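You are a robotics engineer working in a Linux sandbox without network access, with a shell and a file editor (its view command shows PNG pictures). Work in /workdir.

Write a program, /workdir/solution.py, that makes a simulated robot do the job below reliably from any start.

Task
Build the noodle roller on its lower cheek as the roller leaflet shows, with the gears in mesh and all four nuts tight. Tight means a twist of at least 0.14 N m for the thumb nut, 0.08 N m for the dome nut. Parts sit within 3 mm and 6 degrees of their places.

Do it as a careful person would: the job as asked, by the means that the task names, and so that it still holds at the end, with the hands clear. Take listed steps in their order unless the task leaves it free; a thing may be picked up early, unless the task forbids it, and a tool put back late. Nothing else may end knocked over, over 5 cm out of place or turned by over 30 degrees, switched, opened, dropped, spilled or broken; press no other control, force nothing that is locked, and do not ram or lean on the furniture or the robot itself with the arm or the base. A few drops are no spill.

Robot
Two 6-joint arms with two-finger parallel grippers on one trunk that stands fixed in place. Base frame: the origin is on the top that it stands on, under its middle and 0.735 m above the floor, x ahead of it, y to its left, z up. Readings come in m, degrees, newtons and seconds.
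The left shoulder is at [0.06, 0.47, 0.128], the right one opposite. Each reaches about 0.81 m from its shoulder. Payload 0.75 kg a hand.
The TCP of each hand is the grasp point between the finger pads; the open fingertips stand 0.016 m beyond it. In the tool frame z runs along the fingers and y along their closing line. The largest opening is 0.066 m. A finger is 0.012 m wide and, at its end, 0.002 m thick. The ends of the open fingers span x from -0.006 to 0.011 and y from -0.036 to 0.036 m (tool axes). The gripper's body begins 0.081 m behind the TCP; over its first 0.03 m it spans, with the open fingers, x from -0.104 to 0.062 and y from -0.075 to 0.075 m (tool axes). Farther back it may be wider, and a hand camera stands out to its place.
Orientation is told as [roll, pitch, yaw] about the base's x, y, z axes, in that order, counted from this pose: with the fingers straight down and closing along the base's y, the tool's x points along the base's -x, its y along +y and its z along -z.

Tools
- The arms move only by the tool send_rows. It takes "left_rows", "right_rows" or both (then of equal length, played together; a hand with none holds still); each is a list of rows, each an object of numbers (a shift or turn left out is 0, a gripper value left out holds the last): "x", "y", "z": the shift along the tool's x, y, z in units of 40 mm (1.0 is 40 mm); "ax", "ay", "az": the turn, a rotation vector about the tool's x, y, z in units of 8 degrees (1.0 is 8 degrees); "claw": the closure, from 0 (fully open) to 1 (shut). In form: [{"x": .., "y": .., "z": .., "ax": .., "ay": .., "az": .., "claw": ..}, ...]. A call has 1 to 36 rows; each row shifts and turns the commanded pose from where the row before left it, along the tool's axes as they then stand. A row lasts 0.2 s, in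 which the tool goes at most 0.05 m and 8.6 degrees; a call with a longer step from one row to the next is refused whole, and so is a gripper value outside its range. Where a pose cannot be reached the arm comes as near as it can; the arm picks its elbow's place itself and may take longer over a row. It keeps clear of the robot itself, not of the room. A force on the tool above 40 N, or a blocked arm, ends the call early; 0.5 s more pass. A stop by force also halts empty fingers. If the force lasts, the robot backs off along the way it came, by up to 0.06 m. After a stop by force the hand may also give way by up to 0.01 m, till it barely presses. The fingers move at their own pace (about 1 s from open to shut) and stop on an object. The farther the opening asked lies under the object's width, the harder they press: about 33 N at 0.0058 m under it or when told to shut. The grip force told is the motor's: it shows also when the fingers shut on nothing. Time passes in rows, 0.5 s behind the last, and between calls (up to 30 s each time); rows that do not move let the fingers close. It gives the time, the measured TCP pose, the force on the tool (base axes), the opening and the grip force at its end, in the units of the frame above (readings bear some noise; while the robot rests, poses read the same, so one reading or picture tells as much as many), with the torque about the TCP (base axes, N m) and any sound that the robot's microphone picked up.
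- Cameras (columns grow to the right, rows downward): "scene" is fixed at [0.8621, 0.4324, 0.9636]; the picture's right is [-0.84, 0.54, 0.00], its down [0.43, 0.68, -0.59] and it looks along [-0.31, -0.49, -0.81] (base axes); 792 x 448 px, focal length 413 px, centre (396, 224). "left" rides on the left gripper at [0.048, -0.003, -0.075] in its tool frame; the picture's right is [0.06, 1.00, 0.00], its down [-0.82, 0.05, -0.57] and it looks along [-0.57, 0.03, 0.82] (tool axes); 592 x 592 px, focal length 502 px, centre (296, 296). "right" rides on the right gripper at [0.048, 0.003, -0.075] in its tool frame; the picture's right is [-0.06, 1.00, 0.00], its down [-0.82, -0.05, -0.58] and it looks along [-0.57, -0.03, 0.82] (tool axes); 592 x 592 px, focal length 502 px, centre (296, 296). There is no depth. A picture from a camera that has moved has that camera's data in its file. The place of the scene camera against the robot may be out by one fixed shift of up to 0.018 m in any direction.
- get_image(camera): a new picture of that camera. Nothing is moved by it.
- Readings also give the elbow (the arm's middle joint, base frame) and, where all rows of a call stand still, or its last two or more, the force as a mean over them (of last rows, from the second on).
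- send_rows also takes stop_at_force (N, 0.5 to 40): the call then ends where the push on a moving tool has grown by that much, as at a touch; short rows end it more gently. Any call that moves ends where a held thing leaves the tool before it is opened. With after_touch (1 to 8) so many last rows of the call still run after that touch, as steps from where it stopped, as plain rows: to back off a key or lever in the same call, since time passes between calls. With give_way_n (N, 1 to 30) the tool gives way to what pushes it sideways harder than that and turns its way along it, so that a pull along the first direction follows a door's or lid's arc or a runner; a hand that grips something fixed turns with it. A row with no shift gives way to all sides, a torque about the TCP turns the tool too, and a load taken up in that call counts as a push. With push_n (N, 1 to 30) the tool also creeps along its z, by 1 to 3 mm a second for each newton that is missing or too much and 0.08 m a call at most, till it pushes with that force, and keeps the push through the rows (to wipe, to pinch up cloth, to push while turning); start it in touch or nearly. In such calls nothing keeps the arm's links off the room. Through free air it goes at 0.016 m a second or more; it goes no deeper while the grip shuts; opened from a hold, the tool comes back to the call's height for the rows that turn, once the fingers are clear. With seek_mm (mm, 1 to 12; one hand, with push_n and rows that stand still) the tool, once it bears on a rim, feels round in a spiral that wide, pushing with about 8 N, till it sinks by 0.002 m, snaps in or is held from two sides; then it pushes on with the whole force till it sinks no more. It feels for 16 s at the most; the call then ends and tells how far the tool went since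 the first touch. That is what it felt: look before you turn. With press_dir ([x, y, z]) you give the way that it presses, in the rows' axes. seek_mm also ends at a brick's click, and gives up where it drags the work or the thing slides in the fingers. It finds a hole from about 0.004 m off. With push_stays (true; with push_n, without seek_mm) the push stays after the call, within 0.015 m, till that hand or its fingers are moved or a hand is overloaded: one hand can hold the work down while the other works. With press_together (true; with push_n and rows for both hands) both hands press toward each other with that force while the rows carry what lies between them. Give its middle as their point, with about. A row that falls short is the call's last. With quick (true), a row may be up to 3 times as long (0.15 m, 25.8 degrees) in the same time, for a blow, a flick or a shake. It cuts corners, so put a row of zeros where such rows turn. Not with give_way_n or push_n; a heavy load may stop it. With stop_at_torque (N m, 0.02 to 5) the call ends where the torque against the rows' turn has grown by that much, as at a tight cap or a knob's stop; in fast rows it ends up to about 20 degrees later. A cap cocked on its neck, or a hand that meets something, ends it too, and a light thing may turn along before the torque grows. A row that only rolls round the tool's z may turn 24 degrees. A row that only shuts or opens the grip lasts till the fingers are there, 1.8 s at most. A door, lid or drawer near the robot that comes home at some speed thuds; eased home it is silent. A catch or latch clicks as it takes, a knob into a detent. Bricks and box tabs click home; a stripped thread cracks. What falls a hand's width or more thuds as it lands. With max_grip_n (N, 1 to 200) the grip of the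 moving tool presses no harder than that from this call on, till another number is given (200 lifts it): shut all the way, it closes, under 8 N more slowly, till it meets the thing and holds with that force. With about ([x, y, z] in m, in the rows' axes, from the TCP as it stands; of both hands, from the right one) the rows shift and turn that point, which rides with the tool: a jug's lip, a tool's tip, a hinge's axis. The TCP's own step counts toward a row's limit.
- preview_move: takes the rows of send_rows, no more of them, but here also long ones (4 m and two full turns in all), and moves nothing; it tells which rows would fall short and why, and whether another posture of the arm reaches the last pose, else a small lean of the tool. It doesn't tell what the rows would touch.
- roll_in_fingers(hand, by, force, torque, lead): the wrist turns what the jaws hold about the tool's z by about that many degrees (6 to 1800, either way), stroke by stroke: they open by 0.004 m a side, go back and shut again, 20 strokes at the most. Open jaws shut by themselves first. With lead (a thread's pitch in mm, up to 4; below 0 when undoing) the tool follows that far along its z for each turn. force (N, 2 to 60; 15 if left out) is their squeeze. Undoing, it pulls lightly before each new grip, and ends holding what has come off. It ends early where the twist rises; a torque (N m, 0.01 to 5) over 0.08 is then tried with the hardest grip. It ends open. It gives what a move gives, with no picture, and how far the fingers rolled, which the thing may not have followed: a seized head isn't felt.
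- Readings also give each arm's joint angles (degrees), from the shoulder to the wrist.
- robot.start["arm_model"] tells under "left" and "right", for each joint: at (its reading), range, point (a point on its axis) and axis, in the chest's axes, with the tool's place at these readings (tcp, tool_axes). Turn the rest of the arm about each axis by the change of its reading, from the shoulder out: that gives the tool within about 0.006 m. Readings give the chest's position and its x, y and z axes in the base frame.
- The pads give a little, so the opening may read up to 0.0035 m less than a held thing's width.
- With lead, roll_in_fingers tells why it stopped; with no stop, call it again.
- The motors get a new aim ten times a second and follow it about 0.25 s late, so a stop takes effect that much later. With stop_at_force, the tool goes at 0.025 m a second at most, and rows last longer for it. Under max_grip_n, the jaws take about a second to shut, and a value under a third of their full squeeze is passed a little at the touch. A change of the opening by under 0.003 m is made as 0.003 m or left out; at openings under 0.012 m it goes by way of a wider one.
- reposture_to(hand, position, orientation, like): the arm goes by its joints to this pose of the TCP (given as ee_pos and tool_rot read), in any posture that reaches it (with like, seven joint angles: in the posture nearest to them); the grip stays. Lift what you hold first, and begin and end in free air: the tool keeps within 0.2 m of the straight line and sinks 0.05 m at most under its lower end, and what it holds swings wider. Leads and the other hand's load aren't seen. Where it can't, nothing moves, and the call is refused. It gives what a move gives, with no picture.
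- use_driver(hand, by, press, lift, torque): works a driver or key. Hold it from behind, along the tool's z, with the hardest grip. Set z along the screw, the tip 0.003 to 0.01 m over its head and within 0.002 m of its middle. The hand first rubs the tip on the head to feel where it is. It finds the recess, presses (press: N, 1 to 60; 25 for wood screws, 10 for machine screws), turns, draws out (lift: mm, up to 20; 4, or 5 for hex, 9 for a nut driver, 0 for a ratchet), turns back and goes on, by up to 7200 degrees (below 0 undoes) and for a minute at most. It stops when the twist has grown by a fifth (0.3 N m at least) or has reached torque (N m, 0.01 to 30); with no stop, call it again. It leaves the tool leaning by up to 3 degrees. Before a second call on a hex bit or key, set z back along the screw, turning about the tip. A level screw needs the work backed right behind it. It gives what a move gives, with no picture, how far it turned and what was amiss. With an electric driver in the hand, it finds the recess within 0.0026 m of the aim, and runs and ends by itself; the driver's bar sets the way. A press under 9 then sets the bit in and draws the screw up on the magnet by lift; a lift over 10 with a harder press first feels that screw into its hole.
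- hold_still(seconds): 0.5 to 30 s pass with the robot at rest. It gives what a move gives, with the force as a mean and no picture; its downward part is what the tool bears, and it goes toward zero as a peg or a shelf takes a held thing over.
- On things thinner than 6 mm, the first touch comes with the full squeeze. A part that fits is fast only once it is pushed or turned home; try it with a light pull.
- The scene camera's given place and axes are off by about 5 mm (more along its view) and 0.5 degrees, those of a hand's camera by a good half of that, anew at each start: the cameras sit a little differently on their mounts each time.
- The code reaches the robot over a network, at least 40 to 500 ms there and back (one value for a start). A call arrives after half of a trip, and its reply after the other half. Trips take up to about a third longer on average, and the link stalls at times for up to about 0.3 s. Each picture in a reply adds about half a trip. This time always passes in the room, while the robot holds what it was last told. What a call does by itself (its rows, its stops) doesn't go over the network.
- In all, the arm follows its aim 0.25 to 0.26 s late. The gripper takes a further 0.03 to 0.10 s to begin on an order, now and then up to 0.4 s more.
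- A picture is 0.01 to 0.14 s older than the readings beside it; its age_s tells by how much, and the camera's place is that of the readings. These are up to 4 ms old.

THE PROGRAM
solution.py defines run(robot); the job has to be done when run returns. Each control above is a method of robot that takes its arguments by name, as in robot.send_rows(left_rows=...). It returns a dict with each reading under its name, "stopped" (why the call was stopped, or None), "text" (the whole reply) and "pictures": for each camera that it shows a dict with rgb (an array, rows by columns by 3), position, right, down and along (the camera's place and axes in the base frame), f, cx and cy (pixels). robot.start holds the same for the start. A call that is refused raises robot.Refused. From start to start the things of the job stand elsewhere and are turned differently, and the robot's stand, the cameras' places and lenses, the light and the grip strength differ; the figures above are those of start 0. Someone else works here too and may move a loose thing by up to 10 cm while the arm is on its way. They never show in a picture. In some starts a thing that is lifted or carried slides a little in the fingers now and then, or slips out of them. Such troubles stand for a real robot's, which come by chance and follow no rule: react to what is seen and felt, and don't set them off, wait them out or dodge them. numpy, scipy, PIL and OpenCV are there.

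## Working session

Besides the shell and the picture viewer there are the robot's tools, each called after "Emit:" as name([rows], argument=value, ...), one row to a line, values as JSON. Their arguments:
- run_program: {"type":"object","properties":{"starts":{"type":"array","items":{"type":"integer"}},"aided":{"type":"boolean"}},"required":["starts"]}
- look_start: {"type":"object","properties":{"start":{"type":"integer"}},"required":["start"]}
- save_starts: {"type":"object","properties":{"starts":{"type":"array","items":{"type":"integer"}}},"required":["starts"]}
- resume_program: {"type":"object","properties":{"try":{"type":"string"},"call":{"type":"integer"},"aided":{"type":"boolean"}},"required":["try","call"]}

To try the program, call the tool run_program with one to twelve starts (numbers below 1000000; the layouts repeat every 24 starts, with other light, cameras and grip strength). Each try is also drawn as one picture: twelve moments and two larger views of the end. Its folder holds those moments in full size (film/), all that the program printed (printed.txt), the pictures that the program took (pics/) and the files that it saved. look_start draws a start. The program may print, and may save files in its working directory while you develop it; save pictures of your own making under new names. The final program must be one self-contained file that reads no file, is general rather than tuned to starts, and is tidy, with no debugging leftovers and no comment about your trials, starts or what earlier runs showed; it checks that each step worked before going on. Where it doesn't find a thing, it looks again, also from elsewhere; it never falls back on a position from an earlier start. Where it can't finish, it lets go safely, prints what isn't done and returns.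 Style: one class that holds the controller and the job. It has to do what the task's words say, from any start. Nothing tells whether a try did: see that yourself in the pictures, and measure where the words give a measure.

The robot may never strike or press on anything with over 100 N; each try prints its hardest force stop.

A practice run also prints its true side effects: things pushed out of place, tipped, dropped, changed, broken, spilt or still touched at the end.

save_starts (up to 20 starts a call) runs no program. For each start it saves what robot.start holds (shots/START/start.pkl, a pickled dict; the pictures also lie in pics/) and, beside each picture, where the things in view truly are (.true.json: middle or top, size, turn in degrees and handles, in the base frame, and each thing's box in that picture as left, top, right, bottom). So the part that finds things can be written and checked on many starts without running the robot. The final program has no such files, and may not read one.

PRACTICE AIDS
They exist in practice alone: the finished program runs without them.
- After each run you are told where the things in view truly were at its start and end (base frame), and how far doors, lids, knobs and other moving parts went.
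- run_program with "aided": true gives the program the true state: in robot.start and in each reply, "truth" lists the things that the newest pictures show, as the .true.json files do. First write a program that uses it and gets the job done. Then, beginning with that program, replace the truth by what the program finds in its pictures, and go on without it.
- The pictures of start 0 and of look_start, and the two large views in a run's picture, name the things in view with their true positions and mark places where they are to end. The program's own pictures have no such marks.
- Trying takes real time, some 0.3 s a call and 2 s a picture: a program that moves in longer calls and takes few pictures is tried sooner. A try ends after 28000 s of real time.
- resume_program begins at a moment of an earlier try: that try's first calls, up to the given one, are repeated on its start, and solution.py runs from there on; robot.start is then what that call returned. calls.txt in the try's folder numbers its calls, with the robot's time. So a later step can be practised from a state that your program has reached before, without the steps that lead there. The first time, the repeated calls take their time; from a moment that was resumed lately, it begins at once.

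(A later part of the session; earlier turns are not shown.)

Emit:
run_program(starts=[25,27,29,31,33,35,36,38,39,40,41,42])

```text
start 25: the program ran to its end; ended at 945 s after 581 calls; force stops 0; side effects: none; picture: runs/023_start25/film.png
truly, at the start (base frame, m): bush middle [0.52, -0.375, 0.02], turned 162.0 degrees; bush middle [0.738, -0.352, 0.012], turned 85.0 degrees; bush middle [0.624, -0.357, 0.02], turned -108.0 degrees; upper cheek middle [0.552, 0.24, 0.031], turned 89.0 degrees; bush middle [0.513, -0.161, 0.02], turned -13.0 degrees; spacer sleeve middle [0.447, -0.213, 0.062], turned 89.0 degrees; short roller middle [0.54, -0.315, 0.081], turned 89.0 degrees; spacer sleeve middle [0.445, -0.333, 0.062], turned 89.0 degrees; gear middle [0.676, -0.049, 0.017], turned 55.0 degrees; long roller middle [0.542, -0.235, 0.094], turned 89.0 degrees; gear middle [0.476, 0.121, 0.017], turned -93.0 degrees; spacer sleeve middle [0.446, -0.273, 0.062], turned 89.0 degrees; crank middle [0.722, 0.189, 0.031], turned -91.0 degrees; thumb nut middle [0.655, 0.076, 0.02], turned 114.0 degrees; thumb nut middle [0.591, 0.115, 0.02], turned -179.0 degrees; thumb nut middle [0.635, 0.397, 0.008], turned 67.0 degrees
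truly, at the end (base frame, m): bush middle [0.486, -0.038, 0.021], turned 107.0 degrees; bush middle [0.738, -0.352, 0.012], turned 85.0 degrees; bush middle [0.486, -0.008, 0.021], turned -146.0 degrees; upper cheek middle [0.552, 0.24, 0.031], turned 89.0 degrees; bush middle [0.524, -0.168, 0.023], turned 27.0 degrees; spacer sleeve middle [0.447, -0.213, 0.062], turned 89.0 degrees; short roller middle [0.553, -0.292, 0.095], turned 85.0 degrees; spacer sleeve middle [0.445, -0.333, 0.062], turned 89.0 degrees; gear middle [0.676, -0.049, 0.017], turned 55.0 degrees; long roller middle [0.542, -0.235, 0.094], turned 89.0 degrees; gear middle [0.476, 0.121, 0.017], turned -93.0 degrees; spacer sleeve middle [0.446, -0.273, 0.062], turned 89.0 degrees; crank middle [0.722, 0.189, 0.031], turned -91.0 degrees; thumb nut middle [0.655, 0.076, 0.02], turned 114.0 degrees; thumb nut middle [0.591, 0.115, 0.02], turned -179.0 degrees; thumb nut middle [0.635, 0.397, 0.008], turned 67.0 degrees

start 27: the program ran to its end; ended at 2272 s after 1255 calls; force stops 0; side effects: none; picture: runs/023_start27/film.png
truly, at the start (base frame, m): bush middle [0.419, -0.179, 0.02], turned -102.0 degrees; bush middle [0.614, -0.303, 0.02], turned -14.0 degrees; bush middle [0.616, -0.053, 0.02], turned -95.0 degrees; upper cheek middle [0.479, 0.222, 0.031], turned 91.0 degrees; bush middle [0.481, -0.163, 0.02], turned -162.0 degrees; spacer sleeve middle [0.389, -0.234, 0.062], turned 91.0 degrees; short roller middle [0.485, -0.333, 0.081], turned 91.0 degrees; spacer sleeve middle [0.391, -0.354, 0.062], turned 91.0 degrees; gear middle [0.589, -0.113, 0.017], turned 52.0 degrees; long roller middle [0.484, -0.253, 0.094], turned 91.0 degrees;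 gear middle [0.355, 0.335, 0.017], turned -114.0 degrees; spacer sleeve middle [0.39, -0.294, 0.062], turned 91.0 degrees; crank middle [0.677, 0.093, 0.016], turned 52.0 degrees; thumb nut middle [0.558, 0.338, 0.02], turned -120.0 degrees; thumb nut middle [0.659, 0.203, 0.02], turned -73.0 degrees; thumb nut middle [0.356, 0.035, 0.02], turned -9.0 degrees
truly, at the end (base frame, m): bush middle [0.416, -0.029, 0.131], turned -87.0 degrees; upper cheek middle [0.448, -0.04, 0.13], turned 97.0 degrees; spacer sleeve middle [0.479, -0.037, 0.078], turned 68.0 degrees; short roller middle [0.422, -0.058, 0.084], turned 114.0 degrees; gear middle [0.417, -0.059, 0.145], turned 120.0 degrees; long roller middle [0.418, -0.029, 0.096], turned 86.0 degrees; gear middle [0.414, -0.029, 0.145], turned -97.0 degrees; spacer sleeve middle [0.414, 0.02, 0.073], turned 154.0 degrees; crank middle [0.386, -0.028, 0.171], turned 178.0 degrees; thumb nut middle [0.409, 0.019, 0.14], turned 68.0 degrees; thumb nut middle [0.424, -0.108, 0.14], turned 136.0 degrees; thumb nut middle [0.474, -0.038, 0.144], turned -108.0 degrees; dome nut middle [0.412, -0.029, 0.175], turned 178.0 degrees

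start 29: the program ran to its end; ended at 244 s after 151 calls; force stops 0; side effects: none; picture: runs/023_start29/film.png
truly, at the start (base frame, m): bush middle [0.702, -0.258, 0.008], turned -18.0 degrees; bush middle [0.535, -0.411, 0.011], turned 58.0 degrees; bush middle [0.621, -0.393, 0.02], turned -91.0 degrees; upper cheek middle [0.466, 0.242, 0.031], turned 91.0 degrees; bush middle [0.488, -0.413, 0.009], turned -62.0 degrees; spacer sleeve middle [0.376, -0.214, 0.062], turned 91.0 degrees; short roller middle [0.472, -0.313, 0.081], turned 91.0 degrees; spacer sleeve middle [0.378, -0.334, 0.062], turned 91.0 degrees; gear middle [0.517, 0.12, 0.017], turned -66.0 degrees; long roller middle [0.471, -0.233, 0.094], turned 91.0 degrees; gear middle [0.652, 0.118, 0.017], turned 111.0 degrees; spacer sleeve middle [0.377, -0.274, 0.062], turned 91.0 degrees; crank middle [0.548, -0.069, 0.031], turned -101.0 degrees; thumb nut middle [0.63, -0.02, 0.02], turned 122.0 degrees; thumb nut middle [0.63, 0.186, 0.02], turned 153.0 degrees; thumb nut middle [0.598, 0.349, 0.02], turned -119.0 degrees
truly, at the end (base frame, m): bush middle [0.702, -0.258, 0.008], turned -18.0 degrees; bush middle [0.409, -0.009, 0.021], turned 174.0 degrees; bush middle [0.571, -0.353, 0.02], turned 21.0 degrees; upper cheek middle [0.466, 0.242, 0.031], turned 91.0 degrees; bush middle [0.488, -0.413, 0.009], turned -62.0 degrees; spacer sleeve middle [0.376, -0.214, 0.062], turned 91.0 degrees; short roller middle [0.472, -0.313, 0.081], turned 91.0 degrees; spacer sleeve middle [0.378, -0.334, 0.062], turned 91.0 degrees; gear middle [0.517, 0.12, 0.017], turned -66.0 degrees; long roller middle [0.471, -0.233, 0.094], turned 91.0 degrees; gear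 middle [0.652, 0.118, 0.017], turned 111.0 degrees; spacer sleeve middle [0.377, -0.274, 0.062], turned 91.0 degrees; crank middle [0.548, -0.069, 0.031], turned -101.0 degrees; thumb nut middle [0.63, -0.02, 0.02], turned 122.0 degrees; thumb nut middle [0.63, 0.186, 0.02], turned 153.0 degrees; thumb nut middle [0.598, 0.349, 0.02], turned -119.0 degrees

start 31: the program ran to its end; ended at 2042 s after 1089 calls; force stops 0; side effects: none; picture: runs/023_start31/film.png
truly, at the start (base frame, m): bush middle [0.63, -0.309, 0.02], turned -72.0 degrees; bush middle [0.337, -0.323, 0.011], turned -75.0 degrees; bush middle [0.564, -0.08, 0.02], turned 163.0 degrees; upper cheek middle [0.447, 0.29, 0.031], turned 94.0 degrees; bush middle [0.422, 0.144, 0.02], turned 93.0 degrees; spacer sleeve middle [0.382, -0.171, 0.062], turned 94.0 degrees; short roller middle [0.483, -0.264, 0.081], turned 94.0 degrees; spacer sleeve middle [0.39, -0.29, 0.062], turned 94.0 degrees; gear middle [0.296, 0.373, 0.015], turned 63.0 degrees; long roller middle [0.478, -0.184, 0.094], turned 94.0 degrees; gear middle [0.585, 0.01, 0.017], turned -107.0 degrees; spacer sleeve middle [0.386, -0.23, 0.062], turned 94.0 degrees; crank middle [0.601, 0.272, 0.031], turned 88.0 degrees; thumb nut middle [0.345, 0.263, 0.02], turned 52.0 degrees; thumb nut middle [0.595, 0.364, 0.02], turned 150.0 degrees; thumb nut middle [0.329, 0.201, 0.02], turned 10.0 degrees
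truly, at the end (base frame, m): bush middle [0.404, 0.035, 0.13], turned -172.0 degrees; upper cheek middle [0.436, 0.023, 0.126], turned 94.0 degrees; spacer sleeve middle [0.463, 0.024, 0.071], turned 73.0 degrees; short roller middle [0.405, 0.006, 0.082], turned 114.0 degrees; spacer sleeve middle [0.401, 0.084, 0.071], turned 144.0 degrees; gear middle [0.404, 0.036, 0.144], turned 171.0 degrees; long roller middle [0.404, 0.035, 0.095], turned 78.0 degrees; gear middle [0.405, 0.006, 0.144], turned -61.0 degrees; spacer sleeve middle [0.409, -0.043, 0.071], turned 114.0 degrees; crank middle [0.377, 0.039, 0.171], turned 172.0 degrees; thumb nut middle [0.409, -0.044, 0.138], turned -59.0 degrees; thumb nut middle [0.463, 0.024, 0.138], turned 0.0 degrees; thumb nut middle [0.401, 0.084, 0.138], turned -115.0 degrees; dome nut middle [0.404, 0.035, 0.173], turned -126.0 degrees

start 33: the program ran to its end; ended at 1793 s after 825 calls; force stops 0; side effects: none; picture: runs/023_start33/film.png
truly, at the start (base frame, m): bush middle [0.572, -0.378, 0.02], turned -103.0 degrees; bush middle [0.482, -0.431, 0.02], turned 14.0 degrees; bush middle [0.682, -0.399, 0.02], turned 165.0 degrees; upper cheek middle [0.513, 0.194, 0.031], turned 90.0 degrees; bush middle [0.669, -0.208, 0.02], turned 67.0 degrees; spacer sleeve middle [0.415, -0.261, 0.062], turned 90.0 degrees; short roller middle [0.51, -0.361, 0.081], turned 90.0 degrees; spacer sleeve middle [0.415, -0.381, 0.062], turned 90.0 degrees; gear middle [0.398, 0.05, 0.017], turned -109.0 degrees; long roller middle [0.51, -0.281, 0.094], turned 90.0 degrees; gear middle [0.589, 0.148, 0.017], turned -141.0 degrees; spacer sleeve middle [0.415, -0.321, 0.062], turned 90.0 degrees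; crank middle [0.672, 0.09, 0.031], turned 167.0 degrees; thumb nut middle [0.663, -0.064, 0.02], turned -64.0 degrees; thumb nut middle [0.586, 0.304, 0.02], turned 2.0 degrees; thumb nut middle [0.45, 0.318, 0.013], turned 127.0 degrees
truly, at the end (base frame, m): bush middle [0.452, -0.085, 0.13], turned 66.0 degrees; upper cheek middle [0.483, -0.07, 0.126], turned 90.0 degrees; spacer sleeve middle [0.452, -0.007, 0.071], turned 130.0 degrees; short roller middle [0.452, -0.085, 0.082], turned 109.0 degrees; spacer sleeve middle [0.452, -0.135, 0.071], turned 109.0 degrees; gear middle [0.452, -0.085, 0.144], turned -71.0 degrees; long roller middle [0.452, -0.056, 0.095], turned 89.0 degrees; gear middle [0.452, -0.056, 0.144], turned 178.0 degrees; spacer sleeve middle [0.51, -0.07, 0.071], turned 91.0 degrees; crank middle [0.424, -0.055, 0.171], turned 179.0 degrees; thumb nut middle [0.51, -0.071, 0.138], turned -149.0 degrees; thumb nut middle [0.452, -0.135, 0.138], turned -119.0 degrees; thumb nut middle [0.452, -0.007, 0.138], turned -133.0 degrees; dome nut middle [0.452, -0.056, 0.18], turned -32.0 degrees

start 35: the program ran to its end; ended at 2091 s after 1078 calls; force stops 0; side effects: none; picture: runs/023_start35/film.png
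truly, at the start (base frame, m): bush middle [0.338, -0.387, 0.02], turned -146.0 degrees; bush middle [0.48, -0.382, 0.02], turned -78.0 degrees; bush middle [0.58, -0.197, 0.02], turned -141.0 degrees; upper cheek middle [0.438, 0.238, 0.031], turned 91.0 degrees; bush middle [0.352, 0.104, 0.02], turned 21.0 degrees; spacer sleeve middle [0.348, -0.218, 0.062], turned 91.0 degrees; short roller middle [0.444, -0.317, 0.081], turned 91.0 degrees; spacer sleeve middle [0.349, -0.338, 0.062], turned 91.0 degrees; gear middle [0.381, 0.357, 0.015], turned -13.0 degrees; long roller middle [0.443, -0.237, 0.094], turned 91.0 degrees; gear middle [0.594, 0.282, 0.017], turned -162.0 degrees; spacer sleeve middle [0.348, -0.278, 0.062], turned 91.0 degrees; crank middle [0.661, 0.205, 0.009], turned -103.0 degrees; thumb nut middle [0.286, 0.265, 0.01], turned 173.0 degrees; thumb nut middle [0.467, 0.112, 0.02], turned 60.0 degrees; thumb nut middle [0.315, 0.329, 0.02], turned -19.0 degrees
truly, at the end (base frame, m): upper cheek middle [0.412, -0.028, 0.126], turned 89.0 degrees; spacer sleeve middle [0.44, -0.028, 0.071], turned 71.0 degrees; short roller middle [0.381, -0.042, 0.082], turned 103.0 degrees; gear middle [0.381, -0.013, 0.144], turned 177.0 degrees; long roller middle [0.381, -0.013, 0.095], turned 85.0 degrees; gear middle [0.381, -0.042, 0.144], turned -167.0 degrees; spacer sleeve middle [0.381, -0.092, 0.071], turned 111.0 degrees; crank middle [0.354, -0.012, 0.172], turned 180.0 degrees; thumb nut middle [0.381, -0.091, 0.138], turned 142.0 degrees; thumb nut middle [0.439, -0.028, 0.138], turned -49.0 degrees; thumb nut middle [0.382, 0.037, 0.138], turned -178.0 degrees; dome nut middle [0.381, -0.013, 0.173], turned -7.0 degrees

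start 36: the program ran to its end; ended at 2508 s after 1189 calls; force stops 0; side effects: none; picture: runs/023_start36/film.png
truly, at the start (base frame, m): bush middle [0.565, -0.365, 0.02], turned 110.0 degrees; bush middle [0.653, -0.139, 0.02], turned 19.0 degrees; bush middle [0.693, -0.255, 0.02], turned 21.0 degrees; upper cheek middle [0.503, 0.251, 0.031], turned 95.0 degrees; bush middle [0.587, 0.023, 0.02], turned 110.0 degrees; spacer sleeve middle [0.445, -0.21, 0.062], turned 95.0 degrees; short roller middle [0.548, -0.302, 0.081], turned 95.0 degrees; spacer sleeve middle [0.454, -0.33, 0.062], turned 95.0 degrees; gear middle [0.579, 0.076, 0.017], turned -63.0 degrees; long roller middle [0.541, -0.222, 0.094], turned 95.0 degrees; gear middle [0.646, -0.082, 0.017], turned 64.0 degrees; spacer sleeve middle [0.45, -0.27, 0.062], turned 95.0 degrees; crank middle [0.592, 0.385, 0.024], turned -121.0 degrees; thumb nut middle [0.408, 0.358, 0.02], turned -98.0 degrees; thumb nut middle [0.402, 0.04, 0.02], turned 138.0 degrees; thumb nut middle [0.427, 0.13, 0.02], turned 0.0 degrees
truly, at the end (base frame, m): bush middle [0.463, -0.003, 0.13], turned 52.0 degrees; bush middle [0.465, -0.033, 0.13], turned 52.0 degrees; upper cheek middle [0.495, -0.016, 0.126], turned 94.0 degrees; spacer sleeve middle [0.468, -0.082, 0.071], turned 103.0 degrees; short roller middle [0.465, -0.033, 0.082], turned 114.0 degrees; spacer sleeve middle [0.46, 0.046, 0.071], turned 174.0 degrees; gear middle [0.464, -0.003, 0.144], turned -97.0 degrees; long roller middle [0.464, -0.004, 0.095], turned 82.0 degrees; gear middle [0.465, -0.033, 0.144], turned 117.0 degrees; spacer sleeve middle [0.522, -0.014, 0.071], turned 72.0 degrees; crank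 middle [0.436, -0.002, 0.171], turned 176.0 degrees; thumb nut middle [0.522, -0.015, 0.138], turned 133.0 degrees; thumb nut middle [0.468, -0.082, 0.138], turned 23.0 degrees; thumb nut middle [0.46, 0.046, 0.138], turned -126.0 degrees; dome nut middle [0.463, -0.003, 0.174], turned -61.0 degrees

start 38: the program ran to its end; ended at 1739 s after 902 calls; force stops 0; side effects: none; picture: runs/023_start38/film.png
truly, at the start (base frame, m): bush middle [0.626, -0.154, 0.02], turned -146.0 degrees; bush middle [0.353, 0.037, 0.02], turned 26.0 degrees; bush middle [0.608, 0.154, 0.02], turned -40.0 degrees; upper cheek middle [0.435, 0.342, 0.031], turned 97.0 degrees; bush middle [0.585, -0.251, 0.02], turned 154.0 degrees; spacer sleeve middle [0.394, -0.122, 0.062], turned 97.0 degrees; short roller middle [0.5, -0.21, 0.081], turned 97.0 degrees; spacer sleeve middle [0.408, -0.241, 0.062], turned 97.0 degrees; gear middle [0.336, 0.143, 0.017], turned -91.0 degrees; long roller middle [0.49, -0.13, 0.094], turned 97.0 degrees; gear middle [0.549, 0.172, 0.017], turned -43.0 degrees; spacer sleeve middle [0.401, -0.181, 0.062], turned 97.0 degrees; crank middle [0.55, 0.101, 0.031], turned 98.0 degrees; thumb nut middle [0.408, 0.223, 0.02], turned 3.0 degrees; thumb nut middle [0.493, 0.503, 0.008], turned -77.0 degrees; thumb nut middle [0.605, 0.324, 0.02], turned -77.0 degrees
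truly, at the end (base frame, m): bush middle [0.407, 0.057, 0.13], turned -121.0 degrees; upper cheek middle [0.437, 0.075, 0.126], turned 96.0 degrees; bush middle [0.404, 0.087, 0.13], turned -178.0 degrees; spacer sleeve middle [0.464, 0.077, 0.071], turned 75.0 degrees; short roller middle [0.407, 0.057, 0.082], turned 111.0 degrees; spacer sleeve middle [0.4, 0.136, 0.071], turned 156.0 degrees; gear middle [0.404, 0.087, 0.144], turned -88.0 degrees; long roller middle [0.404, 0.087, 0.095], turned 90.0 degrees; gear middle [0.407, 0.057, 0.144], turned -65.0 degrees; spacer sleeve middle [0.412, 0.008, 0.071], turned 135.0 degrees; crank middle [0.377, 0.085, 0.171], turned -176.0 degrees; thumb nut middle [0.4, 0.136, 0.138], turned -136.0 degrees; thumb nut middle [0.412, 0.008, 0.138], turned -149.0 degrees; thumb nut middle [0.464, 0.077, 0.138], turned 115.0 degrees; dome nut middle [0.404, 0.087, 0.173], turned -98.0 degrees

start 39: the program ran to its end; ended at 1844 s after 1031 calls; force stops 0; side effects: none; picture: runs/023_start39/film.png
truly, at the start (base frame, m): bush middle [0.717, -0.208, 0.008], turned 142.0 degrees; bush middle [0.639, -0.319, 0.02], turned 140.0 degrees; bush middle [0.585, -0.011, 0.02], turned -100.0 degrees; upper cheek middle [0.469, 0.214, 0.031], turned 92.0 degrees; bush middle [0.654, -0.124, 0.02], turned 149.0 degrees; spacer sleeve middle [0.389, -0.244, 0.062], turned 92.0 degrees; short roller middle [0.487, -0.341, 0.081], turned 92.0 degrees; spacer sleeve middle [0.393, -0.364, 0.062], turned 92.0 degrees; gear middle [0.545, 0.086, 0.017], turned -167.0 degrees; long roller middle [0.484, -0.261, 0.094], turned 92.0 degrees; gear middle [0.431, 0.08, 0.017], turned 73.0 degrees;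 spacer sleeve middle [0.391, -0.304, 0.062], turned 92.0 degrees; crank middle [0.326, 0.195, 0.025], turned 158.0 degrees; thumb nut middle [0.375, 0.061, 0.02], turned 120.0 degrees; thumb nut middle [0.625, 0.039, 0.02], turned -9.0 degrees; thumb nut middle [0.648, 0.207, 0.02], turned 44.0 degrees
truly, at the end (base frame, m): bush middle [0.418, -0.039, 0.021], turned 169.0 degrees; upper cheek middle [0.449, -0.053, 0.126], turned 91.0 degrees; bush middle [0.418, -0.069, 0.021], turned 159.0 degrees; spacer sleeve middle [0.476, -0.053, 0.071], turned 62.0 degrees; short roller middle [0.418, -0.069, 0.082], turned 105.0 degrees; spacer sleeve middle [0.42, -0.118, 0.071], turned 120.0 degrees; gear middle [0.418, -0.069, 0.144], turned -163.0 degrees; long roller middle [0.418, -0.039, 0.095], turned 88.0 degrees; gear middle [0.418, -0.039, 0.144], turned 89.0 degrees; spacer sleeve middle [0.416, 0.01, 0.071], turned 150.0 degrees; crank middle [0.391, -0.039, 0.171], turned 180.0 degrees; thumb nut middle [0.476, -0.053, 0.138], turned 14.0 degrees; thumb nut middle [0.419, -0.118, 0.138], turned -150.0 degrees; thumb nut middle [0.417, 0.01, 0.138], turned -108.0 degrees; dome nut middle [0.418, -0.039, 0.173], turned 72.0 degrees

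start 40: the program ran to its end; ended at 1832 s after 936 calls; force stops 0; side effects: none; picture: runs/023_start40/film.png
truly, at the start (base frame, m): bush middle [0.674, -0.01, 0.02], turned 50.0 degrees; bush middle [0.612, 0.055, 0.02], turned -155.0 degrees; bush middle [0.653, -0.16, 0.02], turned -96.0 degrees; upper cheek middle [0.487, 0.283, 0.031], turned 92.0 degrees; bush middle [0.638, -0.098, 0.02], turned 64.0 degrees; spacer sleeve middle [0.404, -0.175, 0.062], turned 92.0 degrees; short roller middle [0.502, -0.272, 0.081], turned 92.0 degrees; spacer sleeve middle [0.408, -0.295, 0.062], turned 92.0 degrees; gear middle [0.385, 0.269, 0.017], turned 95.0 degrees; long roller middle [0.5, -0.192, 0.094], turned 92.0 degrees; gear middle [0.568, 0.356, 0.017], turned -60.0 degrees; spacer sleeve middle [0.406, -0.235, 0.062], turned 92.0 degrees; crank middle [0.369, 0.396, 0.025], turned 70.0 degrees; thumb nut middle [0.63, 0.34, 0.02], turned -5.0 degrees; thumb nut middle [0.663, 0.176, 0.02], turned -81.0 degrees; thumb nut middle [0.403, 0.323, 0.02], turned 12.0 degrees
truly, at the end (base frame, m): bush middle [0.434, 0.03, 0.13], turned 124.0 degrees; bush middle [0.434, 0.001, 0.13], turned -85.0 degrees; upper cheek middle [0.465, 0.016, 0.126], turned 90.0 degrees; spacer sleeve middle [0.433, 0.079, 0.071], turned 66.0 degrees; short roller middle [0.434, 0.001, 0.082], turned 103.0 degrees; gear middle [0.434, 0.03, 0.144], turned 92.0 degrees; long roller middle [0.434, 0.029, 0.095], turned 93.0 degrees; gear middle [0.434, 0.001, 0.144], turned -77.0 degrees; spacer sleeve middle [0.492, 0.016, 0.071], turned 59.0 degrees; crank middle [0.407, 0.029, 0.172], turned -178.0 degrees; thumb nut middle [0.492,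 0.015, 0.138], turned -177.0 degrees; thumb nut middle [0.435, -0.049, 0.138], turned 113.0 degrees; thumb nut middle [0.434, 0.079, 0.138], turned -142.0 degrees; dome nut middle [0.434, 0.03, 0.173], turned 112.0 degrees

start 41: the program ran to its end; ended at 2046 s after 980 calls; force stops 0; side effects: none; picture: runs/023_start41/film.png
truly, at the start (base frame, m): bush middle [0.358, -0.309, 0.02], turned 51.0 degrees; bush middle [0.559, 0.005, 0.02], turned -164.0 degrees; bush middle [0.429, -0.206, 0.02], turned 177.0 degrees; upper cheek middle [0.473, 0.314, 0.031], turned 91.0 degrees; bush middle [0.606, -0.302, 0.02], turned -113.0 degrees; spacer sleeve middle [0.384, -0.143, 0.062], turned 91.0 degrees; short roller middle [0.481, -0.241, 0.081], turned 91.0 degrees; spacer sleeve middle [0.386, -0.263, 0.062], turned 91.0 degrees; gear middle [0.534, 0.225, 0.017], turned 162.0 degrees; long roller middle [0.48, -0.161, 0.094], turned 91.0 degrees; gear middle [0.638, 0.39, 0.017], turned -17.0 degrees; spacer sleeve middle [0.385, -0.203, 0.062], turned 91.0 degrees; crank middle [0.344, 0.085, 0.031], turned -93.0 degrees; thumb nut middle [0.399, 0.166, 0.02], turned 2.0 degrees; thumb nut middle [0.353, 0.251, 0.02], turned 174.0 degrees; thumb nut middle [0.473, 0.18, 0.02], turned -108.0 degrees
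truly, at the end (base frame, m): bush middle [0.417, 0.033, 0.13], turned -160.0 degrees; bush middle [0.417, 0.063, 0.13], turned 174.0 degrees; upper cheek middle [0.448, 0.048, 0.126], turned 91.0 degrees; spacer sleeve middle [0.475, 0.049, 0.071], turned 89.0 degrees; short roller middle [0.417, 0.033, 0.082], turned 104.0 degrees; spacer sleeve middle [0.416, 0.112, 0.071], turned 121.0 degrees; gear middle [0.417, 0.063, 0.144], turned 179.0 degrees; long roller middle [0.417, 0.063, 0.095], turned 89.0 degrees; gear middle [0.417, 0.033, 0.144], turned -73.0 degrees; spacer sleeve middle [0.418, -0.016, 0.071], turned 78.0 degrees; crank middle [0.389, 0.063, 0.171], turned -179.0 degrees; thumb nut middle [0.418, -0.016, 0.138], turned -103.0 degrees; thumb nut middle [0.416, 0.112, 0.138], turned 40.0 degrees; thumb nut middle [0.475, 0.049, 0.138], turned 124.0 degrees; dome nut middle [0.417, 0.063, 0.173], turned -5.0 degrees

start 42: the program ran to its end; ended at 2080 s after 980 calls; force stops 0; side effects: none; picture: runs/023_start42/film.png
truly, at the start (base frame, m): bush middle [0.592, -0.424, 0.02], turned 14.0 degrees; bush middle [0.654, -0.125, 0.02], turned 41.0 degrees; bush middle [0.657, -0.202, 0.02], turned -153.0 degrees; upper cheek middle [0.483, 0.202, 0.031], turned 90.0 degrees; bush middle [0.54, -0.069, 0.02], turned -108.0 degrees; spacer sleeve middle [0.386, -0.253, 0.062], turned 90.0 degrees; short roller middle [0.48, -0.353, 0.081], turned 90.0 degrees; spacer sleeve middle [0.385, -0.373, 0.062], turned 90.0 degrees; gear middle [0.554, -0.139, 0.017], turned -25.0 degrees; long roller middle [0.481, -0.273, 0.094], turned 90.0 degrees; gear middle [0.634, -0.049, 0.017], turned -119.0 degrees;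 spacer sleeve middle [0.385, -0.313, 0.062], turned 90.0 degrees; crank middle [0.62, 0.074, 0.031], turned -35.0 degrees; thumb nut middle [0.65, 0.019, 0.02], turned -171.0 degrees; thumb nut middle [0.466, 0.332, 0.013], turned 1.0 degrees; thumb nut middle [0.361, 0.236, 0.02], turned -93.0 degrees
truly, at the end (base frame, m): upper cheek middle [0.452, -0.062, 0.126], turned 90.0 degrees; spacer sleeve middle [0.479, -0.062, 0.071], turned 71.0 degrees; short roller middle [0.422, -0.077, 0.082], turned 103.0 degrees; spacer sleeve middle [0.421, -0.126, 0.071], turned 127.0 degrees; gear middle [0.422, -0.077, 0.144], turned 17.0 degrees; long roller middle [0.421, -0.047, 0.095], turned 90.0 degrees; gear middle [0.421, -0.047, 0.144], turned -90.0 degrees; spacer sleeve middle [0.421, 0.002, 0.071], turned 156.0 degrees; crank middle [0.394, -0.048, 0.172], turned -178.0 degrees; thumb nut middle [0.421, -0.126, 0.138], turned 104.0 degrees; thumb nut middle [0.421, 0.002, 0.138], turned 139.0 degrees; thumb nut middle [0.479, -0.062, 0.138], turned 156.0 degrees; dome nut middle [0.421, -0.047, 0.174], turned -169.0 degrees
```

```bash
cd /workdir; rm -rf runs/023_*/pics; for d in runs/023_*; do echo "== $d"; grep -E 'TROUBLE|DONE|Error|ASSEMBLY|Trouble|on mate|crank off' $d/log.txt | cut -c1-150 | head -12; done
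```

```text
== runs/023_start25
[128 202s] TROUBLE the fingers missed the bush
[148 246s] TROUBLE the fingers missed the bush
[224 382s] TROUBLE the right arm reported: stopped in row 5 (right hand): the held thing left the tool; the commanded pose is now the measured one
[322 523s] TROUBLE no short roller is found within reach
[408 667s] TROUBLE no short roller is found within reach
[494 794s] TROUBLE no short roller is found within reach
[580 922s] TROUBLE no short roller is found within reach
    raise Trouble(f"no {seat.kind} is found within reach")
<run_path>.Trouble: no short roller is found within reach
== runs/023_start27
[884 1582s] ASSEMBLY 0.81 [-0.11 -4.42  6.07 -0.05  2.7   3.03]
[887 1587s] ASSEMBLY 0.85 [-0.11 -4.39  6.06 -0.06  2.78  3.08]
[902 1604s] ASSEMBLY 0.86 [-0.1  -4.4   6.19 -0.18  2.62  2.97]
[906 1641s] ASSEMBLY 0.86 [-0.11 -4.4   6.22 -0.28  2.72  3.19]
[916 1654s] ASSEMBLY 0.92 [ 0.19 -4.42  6.24 -0.4   2.57  2.45]
[931 1683s] ASSEMBLY 0.78 [ 0.04 -4.55  5.83 -0.32  2.64  2.52]
[949 1753s] ASSEMBLY 0.77 [ 0.01 -4.42  6.15 -0.49  2.53  2.56]
[960 1774s] ASSEMBLY 0.80 [ 0.02 -4.41  6.13 -0.65  2.46  2.61]
[983 1840s] ASSEMBLY 0.77 [-0.1  -4.6   5.85 -0.21  1.61  2.85]
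[994 1871s] ASSEMBLY 0.78 [ 0.07 -4.48  5.97 -0.8   2.5   2.6 ]
[1040 1942s] ASSEMBLY 0.81 [-0.02 -4.44  6.1  -1.    2.43  2.72]
[1080 2002s] ASSEMBLY 0.83 [ 0.03 -4.38  6.13 -1.57  2.46  2.71]
== runs/023_start29
[130 205s] TROUBLE the right arm reported: leant on something
    raise Trouble(f"the {arm.hand} arm reported: {amiss}")
<run_path>.Trouble: the right arm reported: leant on something
    raise Trouble(f"the {arm.hand} arm reported: {amiss}")
<run_path>.Trouble: the right arm reported: leant on something
== runs/023_start31
[719 1324s] TROUBLE the gear is not where it was
[947 1768s] ASSEMBLY 0.88 [ 0.18  1.02  0.03  1.12 -0.38  0.72]
[963 1792s] TROUBLE the left arm reported: out of reach
[1036 1916s] ASSEMBLY 0.67 [-1.69  3.88  0.74 -1.3  -1.43  3.16]
[1036 1916s] TROUBLE the dome nut is not seen on its thread
[1086 2026s] crank off 11.1 2.7521929870682555 -0.00861750693830824
[1087 2030s] DONE
== runs/023_start33
[306 578s] ASSEMBLY 0.54 [ 0.09  0.04 -0.09 -0.08  0.62 -0.12]
[313 590s] ASSEMBLY 0.49 [ 0.17  0.03 -0.08  0.01  0.71 -0.34]
[705 1482s] TROUBLE the gear is not where it was
[803 1679s] TROUBLE the dome nut is not seen on its thread
[807 1700s] TROUBLE the dome nut is not seen on its thread
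[811 1721s] TROUBLE the dome nut is not seen on its thread
[818 1758s] TROUBLE the left arm reported: leant on something
[823 1781s] TROUBLE the dome nut is not seen on its thread
    raise Trouble(f"the {nut.kind} is not seen on its thread")
<run_path>.Trouble: the dome nut is not seen on its thread
== runs/023_start35
[318 549s] ASSEMBLY 0.54 [ 0.19 -0.25 -0.34  0.04  0.7   0.37]
[323 558s] ASSEMBLY 0.54 [ 0.03 -0.01 -0.28  0.47  1.16  0.16]
[723 1406s] TROUBLE the gear is not where it was
[946 1862s] ASSEMBLY 0.66 [ 0.54  0.92 -0.76 -0.12 -0.66 -0.11]
[1074 2073s] crank off 0.2 10.930131939115391 0.015
[1075 2076s] DONE
[1076 2082s] TROUBLE the left arm reported: out of reach
== runs/023_start36
[298 538s] ASSEMBLY 0.50 [-0.04 -0.05 -0.79 -0.4   1.16  0.26]
[304 549s] ASSEMBLY 0.44 [-0.02 -0.09 -0.78 -0.32  1.22  0.08]
    if _time.time() - _T0 > CAP * 60 and not s.__dict__.get('capped'): s.capped = 1; raise TimeoutError('cap')
TimeoutError: cap
== runs/023_start38
[590 1065s] TROUBLE the thumb nut is not where it was
[784 1451s] TROUBLE the dome nut is not where it was
[896 1723s] crank off 4.4 15.665842796287038 0.015
[899 1726s] crank off 0.3 16.043070582831135 0.015
[900 1728s] DONE
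== runs/023_start39
[309 450s] TROUBLE the left hand has come down on something
[641 1081s] TROUBLE the thumb nut is not where it was
[657 1120s] TROUBLE the thumb nut is not where it was
[848 1482s] TROUBLE the crank has shifted too far in the fingers
[1028 1819s] crank off 1.8 24.237742999539137 0.015
[1029 1822s] DONE
== runs/023_start40
[405 680s] TROUBLE the thumb nut is not where it was
[933 1818s] crank off -0.9 12.48899813462127 0.015
[934 1821s] DONE
== runs/023_start41
[104 193s] TROUBLE the right arm reported: leant on something
[387 740s] ASSEMBLY 0.53 [ 0.14  0.02 -0.13  0.56  0.72 -0.23]
[977 2032s] crank off -1.2 14.28098698395712 0.015
[978 2036s] DONE
== runs/023_start42
[316 586s] ASSEMBLY 0.51 [-0.11  0.01 -0.18  0.68  0.57  0.55]
[323 599s] ASSEMBLY 0.48 [-0.01 -0.08 -0.13  0.73  0.58  0.39]
[416 774s] TROUBLE the left arm cannot go there
[844 1761s] TROUBLE the dome nut is not seen on its thread
[848 1784s] TROUBLE the dome nut is not seen on its thread
[910 1923s] ASSEMBLY 0.79 [-1.18  0.33  1.   -0.24  0.67  0.19]
[977 2064s] crank off -1.9 12.037540597088988 0.015
[978 2068s] DONE
```

```bash
cd /workdir && cat dev/rl dev/lg; grep -v detect runs/023_start29/log.txt | cut -c1-220 | sed -n '1,45p' | grep -v '^  \(File\|  \)' | tail -22; grep -h -B2 'leant' runs/023_start41/log.txt runs/023_start33/log.txt | cut -c1-250; grep -h '!!' runs/023_start3[15]/log.txt | cut -c1-300
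```

```text
#!/bin/bash
# rl RUN a b : compact roll log
dev/lg $1 100 | awk -v a=$2 -v b=$3 '$1>=a && $1<=b' | grep -v " see " | sed -E 's/roll //; s/!! send_rows .*\): the (.{12}).*/!!\1/; s/^[0-9]+ (-?[0-9]+ T)/\1/; s/lag/l/' | tr '\n' '|' | head -c ${4:-3500}; echo
#!/bin/bash
sed -E 's/ +/ /g; s/\[ /[/g; s/ \]/]/g; s/(\] [01]\.[0-9][0-9]) /\1_/; s/([0-9]\.[0-9])[0-9]([] ,])/\1\2/g; s/-0\.0?([] ])/0\1/g; s/\b0\.0?([] ])/0\1/g; s/\b0\./\./g; s/^\[([0-9]+) ([0-9]+)s\]/\1/' /workdir/runs/$1/log.txt | grep -vE "CHECK|detect" | cut -c1-${2:-150}
[91 126s] Counter()
[91 126s] CHECK bush
[96 148s] pick bush right L-35 c2  [-0.09 -0.63  0.03] 0.81
[101 153s] grip bush [-0.4  -0.17  0.   -0.65 -0.08 -0.48] 0.83 0.0234
[106 165s] grip bush [-0.37  0.14 -0.    0.04  0.03 -0.03] 0.92 0.0234
[106 165s] see [-0.1  -0.03 -0.    0.07  0.01 -0.04] 0.92 A [ 0.21  0.03  0.08 -0.28  0.05  0.02] O [-0.23  0.08 -0.47] M [-0.    0.01]
[108 168s]  low 8 0 0.0 [-0.26 -0.35  6.06]
[109 170s]  low 8 0 0.0 [0.31 0.35 0.45]
[114 173s] see [-0.22 -0.09 -0.    0.21 -0.01 -0.22] 0.77 A [ 0.28 -0.01  0.24 -0.28  0.27  0.1 ] O [-0.17  0.22 -0.36] M [ 0.01 -0.03]
[114 173s] seated bush [ 0.38 -0.04 -0.02] yaw -0.1
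[114 173s] CHECK bush
[118 189s] pick bush right L-48 c8  [ 0.53 -0.65  0.07] 0.71
[125 196s] grip bush [0.93 1.16 0.   0.05 0.09 0.65] 0.76 0.0234
[129 203s] grip bush [-0.41  2.63 -0.    0.44 -0.18 -0.81] 0.82 0.023
[129 203s] see [-0.15  0.01 -0.    0.15  0.02 -0.04] 0.84 A [ 0.12 -0.18  0.18 -0.25  0.3   0.16] O [-0.33  0.4  -0.08] M [-0.2   0.04]
[130 205s]   !! send_rows ['the right forearm leant on something, up to 4 N']
[130 205s] TROUBLE the right arm reported: leant on something
[131 206s]   !! send_rows ['the right forearm leant on something, up to 6 N']
[131 206s] Traceback (most recent call last):
<run_path>.Trouble: the right arm reported: leant on something

During handling of the above exception, another exception occurred:
[96 178s] pick bush right L-44 c10  [-0.15 -0.33  0.04] 0.80
[102 186s] grip bush [ 0.07  8.22  0.    1.36 -0.18  1.76] 0.89 0.0232
[104 193s]   !! send_rows ['the right forearm leant on something, up to 9 N']
[104 193s] TROUBLE the right arm reported: leant on something
--
[816 1752s] see [ 0.94  2.45  0.   -0.12 -0.2   0.48] 0.66 A [-0.12 -0.14  0.65  2.    0.92  1.71] O [1.28 0.11 2.03] M [ 0.05 -0.44]
[816 1752s] height [0.63 0.6  5.31] was 5.2
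[818 1758s]   !! send_rows ['the left forearm leant on something, up to 7 N']
[818 1758s] TROUBLE the left arm reported: leant on something
[963 1792s]   !! send_rows ['left hand out of reach, approached as far as the arm can: row 1 (row 1: the arm is stretched; short by 0.003 m and 4.0 degrees)']
[950 1874s]   !! send_rows ['stopped in row 12 (right hand): the held thing left the tool; the commanded pose is now the measured one']
[961 1894s]   !! send_rows ['stopped in row 12 (right hand): the held thing left the tool; the commanded pose is now the measured one']
[972 1919s]   !! send_rows ['stopped in row 10 (right hand): the held thing left the tool; the commanded pose is now the measured one']
[1076 2082s]   !! send_rows ["left hand out of reach, approached as far as the arm can: row 19 (row 19: the arm would meet the robot's body; short by 0.007 m and 1.0 degrees)"]
```

```bash
cd /workdir && cat dev/show.py dev/zoom.py dev/trace.py dev/rep.py
```

```text
# show.py RUN cols n n n...  : views with the believed parts drawn
exec(open('/workdir/dev/lib.py').read())
run=sys.argv[1];ims=[]
for n in sys.argv[3:]:
    if ':' in n: run,n=n.split(':')
    v=loadview(f'/workdir/runs/{run}/v/{int(n.rstrip("r")):04d}');a=v.arm;T=a.base@forward(a,v.told+a.offsets)
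    P=[(p['kind'],T@p['grip'] if p['held'] in(True,a.hand) else p['pose']) for p in v.parts]
    S=[s for k,p in P for s in solids_at(p,SHAPES[k].solids)];im=bgr(v)
    if not n.endswith('r'):
        for k,p in P: dots(im,outline_in(v,SHAPES[k].edges,p,S).pixels,(0,255,0),r=12)
    ims.append(label(im,n))
mont(ims,int(sys.argv[2]))
# zoom.py RUN kind radius_mm cols n n ... : crops round the part in work (n = RUN:n allowed, suffix r = raw)
exec(open('/workdir/dev/lib.py').read())
run,kind,r=sys.argv[1],sys.argv[2],float(sys.argv[3])*MM;ims=[]
for n in sys.argv[5:]:
    if '=' in n: kind,r=n.split('=');r=float(r)*MM;continue
    if ':' in n: run,n=n.split(':')
    v=loadview(f'/workdir/runs/{run}/v/{int(n.rstrip("r")):04d}');a=v.arm;T=a.base@forward(a,v.told+a.offsets)
    def pose(p):
        if p['held'] and norm((T@p['grip']-p['pose'])[:3,3])<(.1 if a.width>.06 else 9): return T@p['grip']
        return p['pose']
    P=[(p['kind'],pose(p)) for p in v.parts];S=[s for k,p in P for s in solids_at(p,SHAPES[k].solids)]
    W=[pose(p) for p in v.parts if p['kind']==kind and 'grip' in p and p['home'] is None] or [p for k,p in P if k==kind]
    w=min(W,key=lambda p:norm((p-T)[:3,3]));c=placed(w,SHAPES[kind].middle)
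    size=int(os.environ.get('S',300));R=r*v.focal/norm(c-v.pose[:3,3]);im=crop(v,c,r,size,gamma=.7)
    if not n.endswith('r'):
        for k,p in P: dots(im,outline_in(v,SHAPES[k].edges,p,S).pixels,(0,255,0),size/2/R,project(v,c)-R,10)
    ims.append(label(im,n))
mont(ims,int(sys.argv[4]))
exec(open('/workdir/dev/lib.py').read())
run='/workdir/runs/'+sys.argv[1];a,b=int(sys.argv[2]),int(sys.argv[3])
L=calls(run);V=sorted(glob.glob(run+'/v/*.pk'));n0=0
try: n0=int(open(run+'/log.txt').readline().split()[0][1:]) if 'resumed' in open(run+'/log.txt').readline() else 0
except Exception: pass
arms={}
for f in V:
    if int(f[-7:-3])<=b+8 or len(arms)<1: v=pickle.load(open(f,'rb'));arms[v['arm'].hand]=v['arm']
job=RollerBuilder.__new__(RollerBuilder);job.arms=arms
for arm in arms.values(): arm.ok=0
for n,(name,k,o) in enumerate(L[1:],n0+1):
    if name=='get_image':
        f=f'{run}/v/{n:04d}.pk'
        if os.path.exists(f) and n<=b:
            v=pickle.load(open(f,'rb'))['arm'];arms[v.hand].aim=v.aim
        if a<=n<=b: print(n,'img',k['camera'])
        continue
    job.read(o)
    for h,arm in arms.items():
        if name=='reposture_to' and k['hand']==h: arm.aim=frame(Rotation.from_euler('xyz',k['orientation'],degrees=True).as_matrix()*(-1,1,-1),k['position'])
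        rows=k.get(h+'_rows',[])
        for w in rows: arm.aim=arm.aim@twist(np.r_[np.radians([8*w.get(c,0) for c in('ax','ay','az')]),[.04*w.get(c,0) for c in 'xyz']])
        if (rows or k.get('hand')==h) and a<=n<=b:
            T=job.tool(arm);c=backward(arm,arm.aim);C=arm.base@forward(arm,c+arm.offsets)
            f=lambda x,p=1:'['+' '.join(f'{y:.{p}f}' for y in x)+']'
            print(n,h[0],len(rows),'tip',f(placed(T,FINGERTIP)*1e3),'cmd-',f((placed(C,FINGERTIP)-placed(T,FINGERTIP))*1e3),'lead',f(c-arm.told,2),'F',f(arm.base[:3,:3]@o[h+'_ft_force']),'w%.1f'%(arm.width*1e3),*(['T',f(arm.base[:3,:3]@o[h+'_torque'],2),'q',f(arm.told,2)] if len(sys.argv)>4 else []))
# helpers to replay logged inspections
exec(open('/workdir/dev/lib.py').read())
import re
def moment(job,run,n,two=True):
    "job with the parts as they were when picture n was taken; returns views"
    V=[loadview(f'/workdir/runs/{run}/v/{k:04d}') for k in ((n-1,n) if two else (n,))];job.parts=[]
    for v in V:
        a=job.arms[v.arm.hand];a.told,a.width=v.told,v.arm.width;v.arm=a;a.held=None
    arm=V[0].arm
    for d in V[0].parts:
        p=Record(**d);p.shape=SHAPES[p.kind];p.holder=arm if d['held'] else None;job.parts.append(p)
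        if p.holder:
            arm.held=p;p.pose=job.tool(arm)@p.grip
        if 'grip' in d: p.site=min(GRIP_SITES[p.kind],key=lambda s:norm(placed(p.grip,s.centre)-FINGERTIP))
    c=job.parts[0];job.assembly=c.pose@inverse(c.home)
    return arm,V
def lines(run,pat): return [(int(l[1:].split()[0]),l.split('] ',1)[1].strip()) for l in open(f'/workdir/runs/{run}/log.txt') if re.match(r'\[\d+ \d+s\] '+pat,l)]
def in_work(job,arm,kind):
    C=[p for p in job.parts if p.kind==kind and hasattr(p,'grip')];T=job.tool(arm)
    p=min([p for p in C if p.home is None] or C,key=lambda p:norm((p.pose-T)[:3,3]))
    p.seat=min((s for s in SEATS if s.kind==kind),key=lambda s:norm((s.pose-p.pose)[:3,3]*(1,1,.3)))
    p.mate=min(job.fitted(p.seat.mate), key=lambda mate: norm((mate.home - p.seat.pose)[:3, 3]));return p
```

```bash
cd /workdir && export OMP_NUM_THREADS=1; python3 dev/trace.py 023_start29 126 151 1 | cut -c1-200 | head -12; python3 dev/trace.py 023_start41 103 107 1| cut -c1-200;python3 dev/trace.py 023_start33 817 819 1| cut -c1-200; python3 dev/show.py 023_start29 2 128r 129r; ls runs/023_start29 runs/023_start29/film
```

```text
126 r 20 tip [-2.0 -16.6 56.5] cmd- [2.4 3.1 5.8] lead [-0.12 -0.21 -0.61 -0.09 -0.18 -0.16] F [0.8 2.1 3.3] w23.0 T [-0.07 0.04 -0.06] q [66.30 29.00 93.98 -67.90 45.09 98.82]
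127 r 2 tip [0.1 -12.8 46.1] cmd- [2.7 3.5 9.3] lead [0.04 -0.42 -0.69 -0.54 0.25 0.35] F [-1.8 -3.2 1.6] w23.0 T [-0.06 0.03 -0.08] q [66.04 30.36 93.97 -69.50 43.48 100.81]
128 img right
129 img left
130 r 1 tip [3.9 -15.7 43.8] cmd- [-4.9 4.5 3.7] lead [0.83 -0.29 0.13 -0.73 0.32 0.45] F [1.5 1.2 3.3] w23.0 T [0.04 0.01 0.07] q [66.30 31.03 95.08 -74.88 44.21 107.03]
131 r 1 tip [4.0 -15.7 43.3] cmd- [-5.0 4.5 4.2] lead [0.83 -0.35 0.10 -0.61 0.33 0.38] F [1.8 1.8 3.8] w23.0 T [0.01 0.12 0.05] q [66.30 31.08 95.11 -75.00 44.20 107.10]
132 r 1 tip [4.0 -15.7 43.3] cmd- [-5.0 4.5 4.2] lead [0.83 -0.35 0.10 -0.61 0.33 0.38] F [2.5 1.2 3.9] w23.0 T [0.05 0.14 0.08] q [66.30 31.08 95.11 -75.00 44.20 107.10]
133 r 0 tip [3.7 -16.8 42.8] cmd- [2.5 5.1 17.7] lead [-0.00 -1.42 -0.66 -0.13 -0.05 -0.11] F [-0.1 -1.1 -2.6] w23.0 T [0.03 -0.02 0.07] q [66.30 31.08 95.10 -74.59 44.43 106.61]
134 r 28 tip [159.6 -328.4 52.5] cmd- [1.9 -3.2 5.3] lead [-0.54 -0.38 0.02 0.80 0.31 -0.61] F [1.1 1.1 3.0] w23.0 T [-0.03 0.10 0.07] q [-2.18 29.62 94.81 59.43 55.32 -107.08]
135 img right
136 r 3 tip [159.4 -331.5 31.8] cmd- [2.6 -1.8 5.3] lead [-0.26 -0.42 -0.05 0.60 -0.00 -0.42] F [1.5 0.1 2.2] w23.0 T [-0.01 0.10 0.04] q [-2.61 31.90 95.58 61.50 54.29 -110.51]
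137 r 2 tip [159.1 -331.5 29.3] cmd- [3.4 1.2 4.3] lead [0.05 -0.01 -0.55 0.51 0.19 -0.58] F [-6.9 -0.4 6.1] w23.0 T [-0.05 0.05 -0.06] q [-2.76 32.31 95.70 62.22 54.50 -111.50]
103 r 19 tip [-0.6 14.8 55.0] cmd- [-1.8 3.9 6.9] lead [0.22 -0.62 0.24 -0.82 -0.68 0.62] F [1.0 0.6 2.6] w23.2 T [-0.05 0.01 -0.06] q [66.34 40.61 74.52 -59.51 42.21 86.20]
104 r 2 tip [2.1 13.4 49.4] cmd- [-2.1 2.8 3.8] lead [0.23 -0.38 0.21 -0.53 -0.41 0.36] F [1.4 1.7 4.1] w23.2 T [-0.10 0.07 -0.05] q [66.08 41.08 75.08 -61.22 41.53 88.21]
105 r 1 tip [2.1 13.4 49.3] cmd- [-2.1 2.8 3.9] lead [0.23 -0.39 0.21 -0.53 -0.41 0.36] F [0.9 1.6 4.3] w23.2 T [-0.09 0.05 -0.08] q [66.08 41.09 75.08 -61.22 41.53 88.21]
106 r 0 tip [2.0 13.1 49.0] cmd- [2.1 4.6 22.8] lead [0.02 -1.55 -0.88 0.15 0.21 -0.54] F [0.9 2.6 -2.7] w23.2 T [-0.00 -0.07 0.03] q [66.06 41.06 75.15 -61.13 41.50 88.22]
107 r 25 tip [168.5 -292.6 52.0] cmd- [1.6 4.5 5.4] lead [0.33 -0.14 -0.37 0.82 0.05 -0.70] F [2.1 -0.1 3.1] w23.2 T [-0.07 0.10 0.01] q [7.99 33.49 88.78 69.74 47.59 -102.67]
817 l 3 tip [-45.1 13.5 181.4] cmd- [-3.1 -2.8 6.9] lead [0.31 -0.51 0.07 -0.89 -0.39 0.71] F [1.2 -1.2 3.7] w23.0 T [0.07 -0.02 0.04] q [69.78 25.50 83.81 -75.88 33.79 -95.69]
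818 l 1 tip [-46.9 11.8 182.1] cmd- [-1.4 1.2 20.5] lead [0.04 -1.90 0.19 -0.68 -0.29 0.76] F [3.9 -10.9 0.1] w23.0 T [-0.00 0.01 0.05] q [69.79 25.26 84.24 -76.46 32.90 -95.27]
819 l 0 tip [-47.7 12.1 180.1] cmd- [1.1 -1.4 24.5] lead [0.00 -1.43 -1.05 -0.41 0.08 0.12] F [-1.2 2.7 -3.8] w23.0 T [-0.06 0.02 0.03] q [69.79 25.28 84.21 -75.46 32.91 -96.27]
runs/023_start29:
calls.pk
calls.txt
film
film.png
log.txt
printed.txt
solution.py
state_114.pk
state_131.pk
state_91.pk
v

runs/023_start29/film:
00_0s.png
01_18s.png
02_32s.png
03_53s.png
04_76s.png
05_89s.png
06_112s.png
07_126s.png
08_157s.png
09_192s.png
10_215s.png
11_244s.png
```

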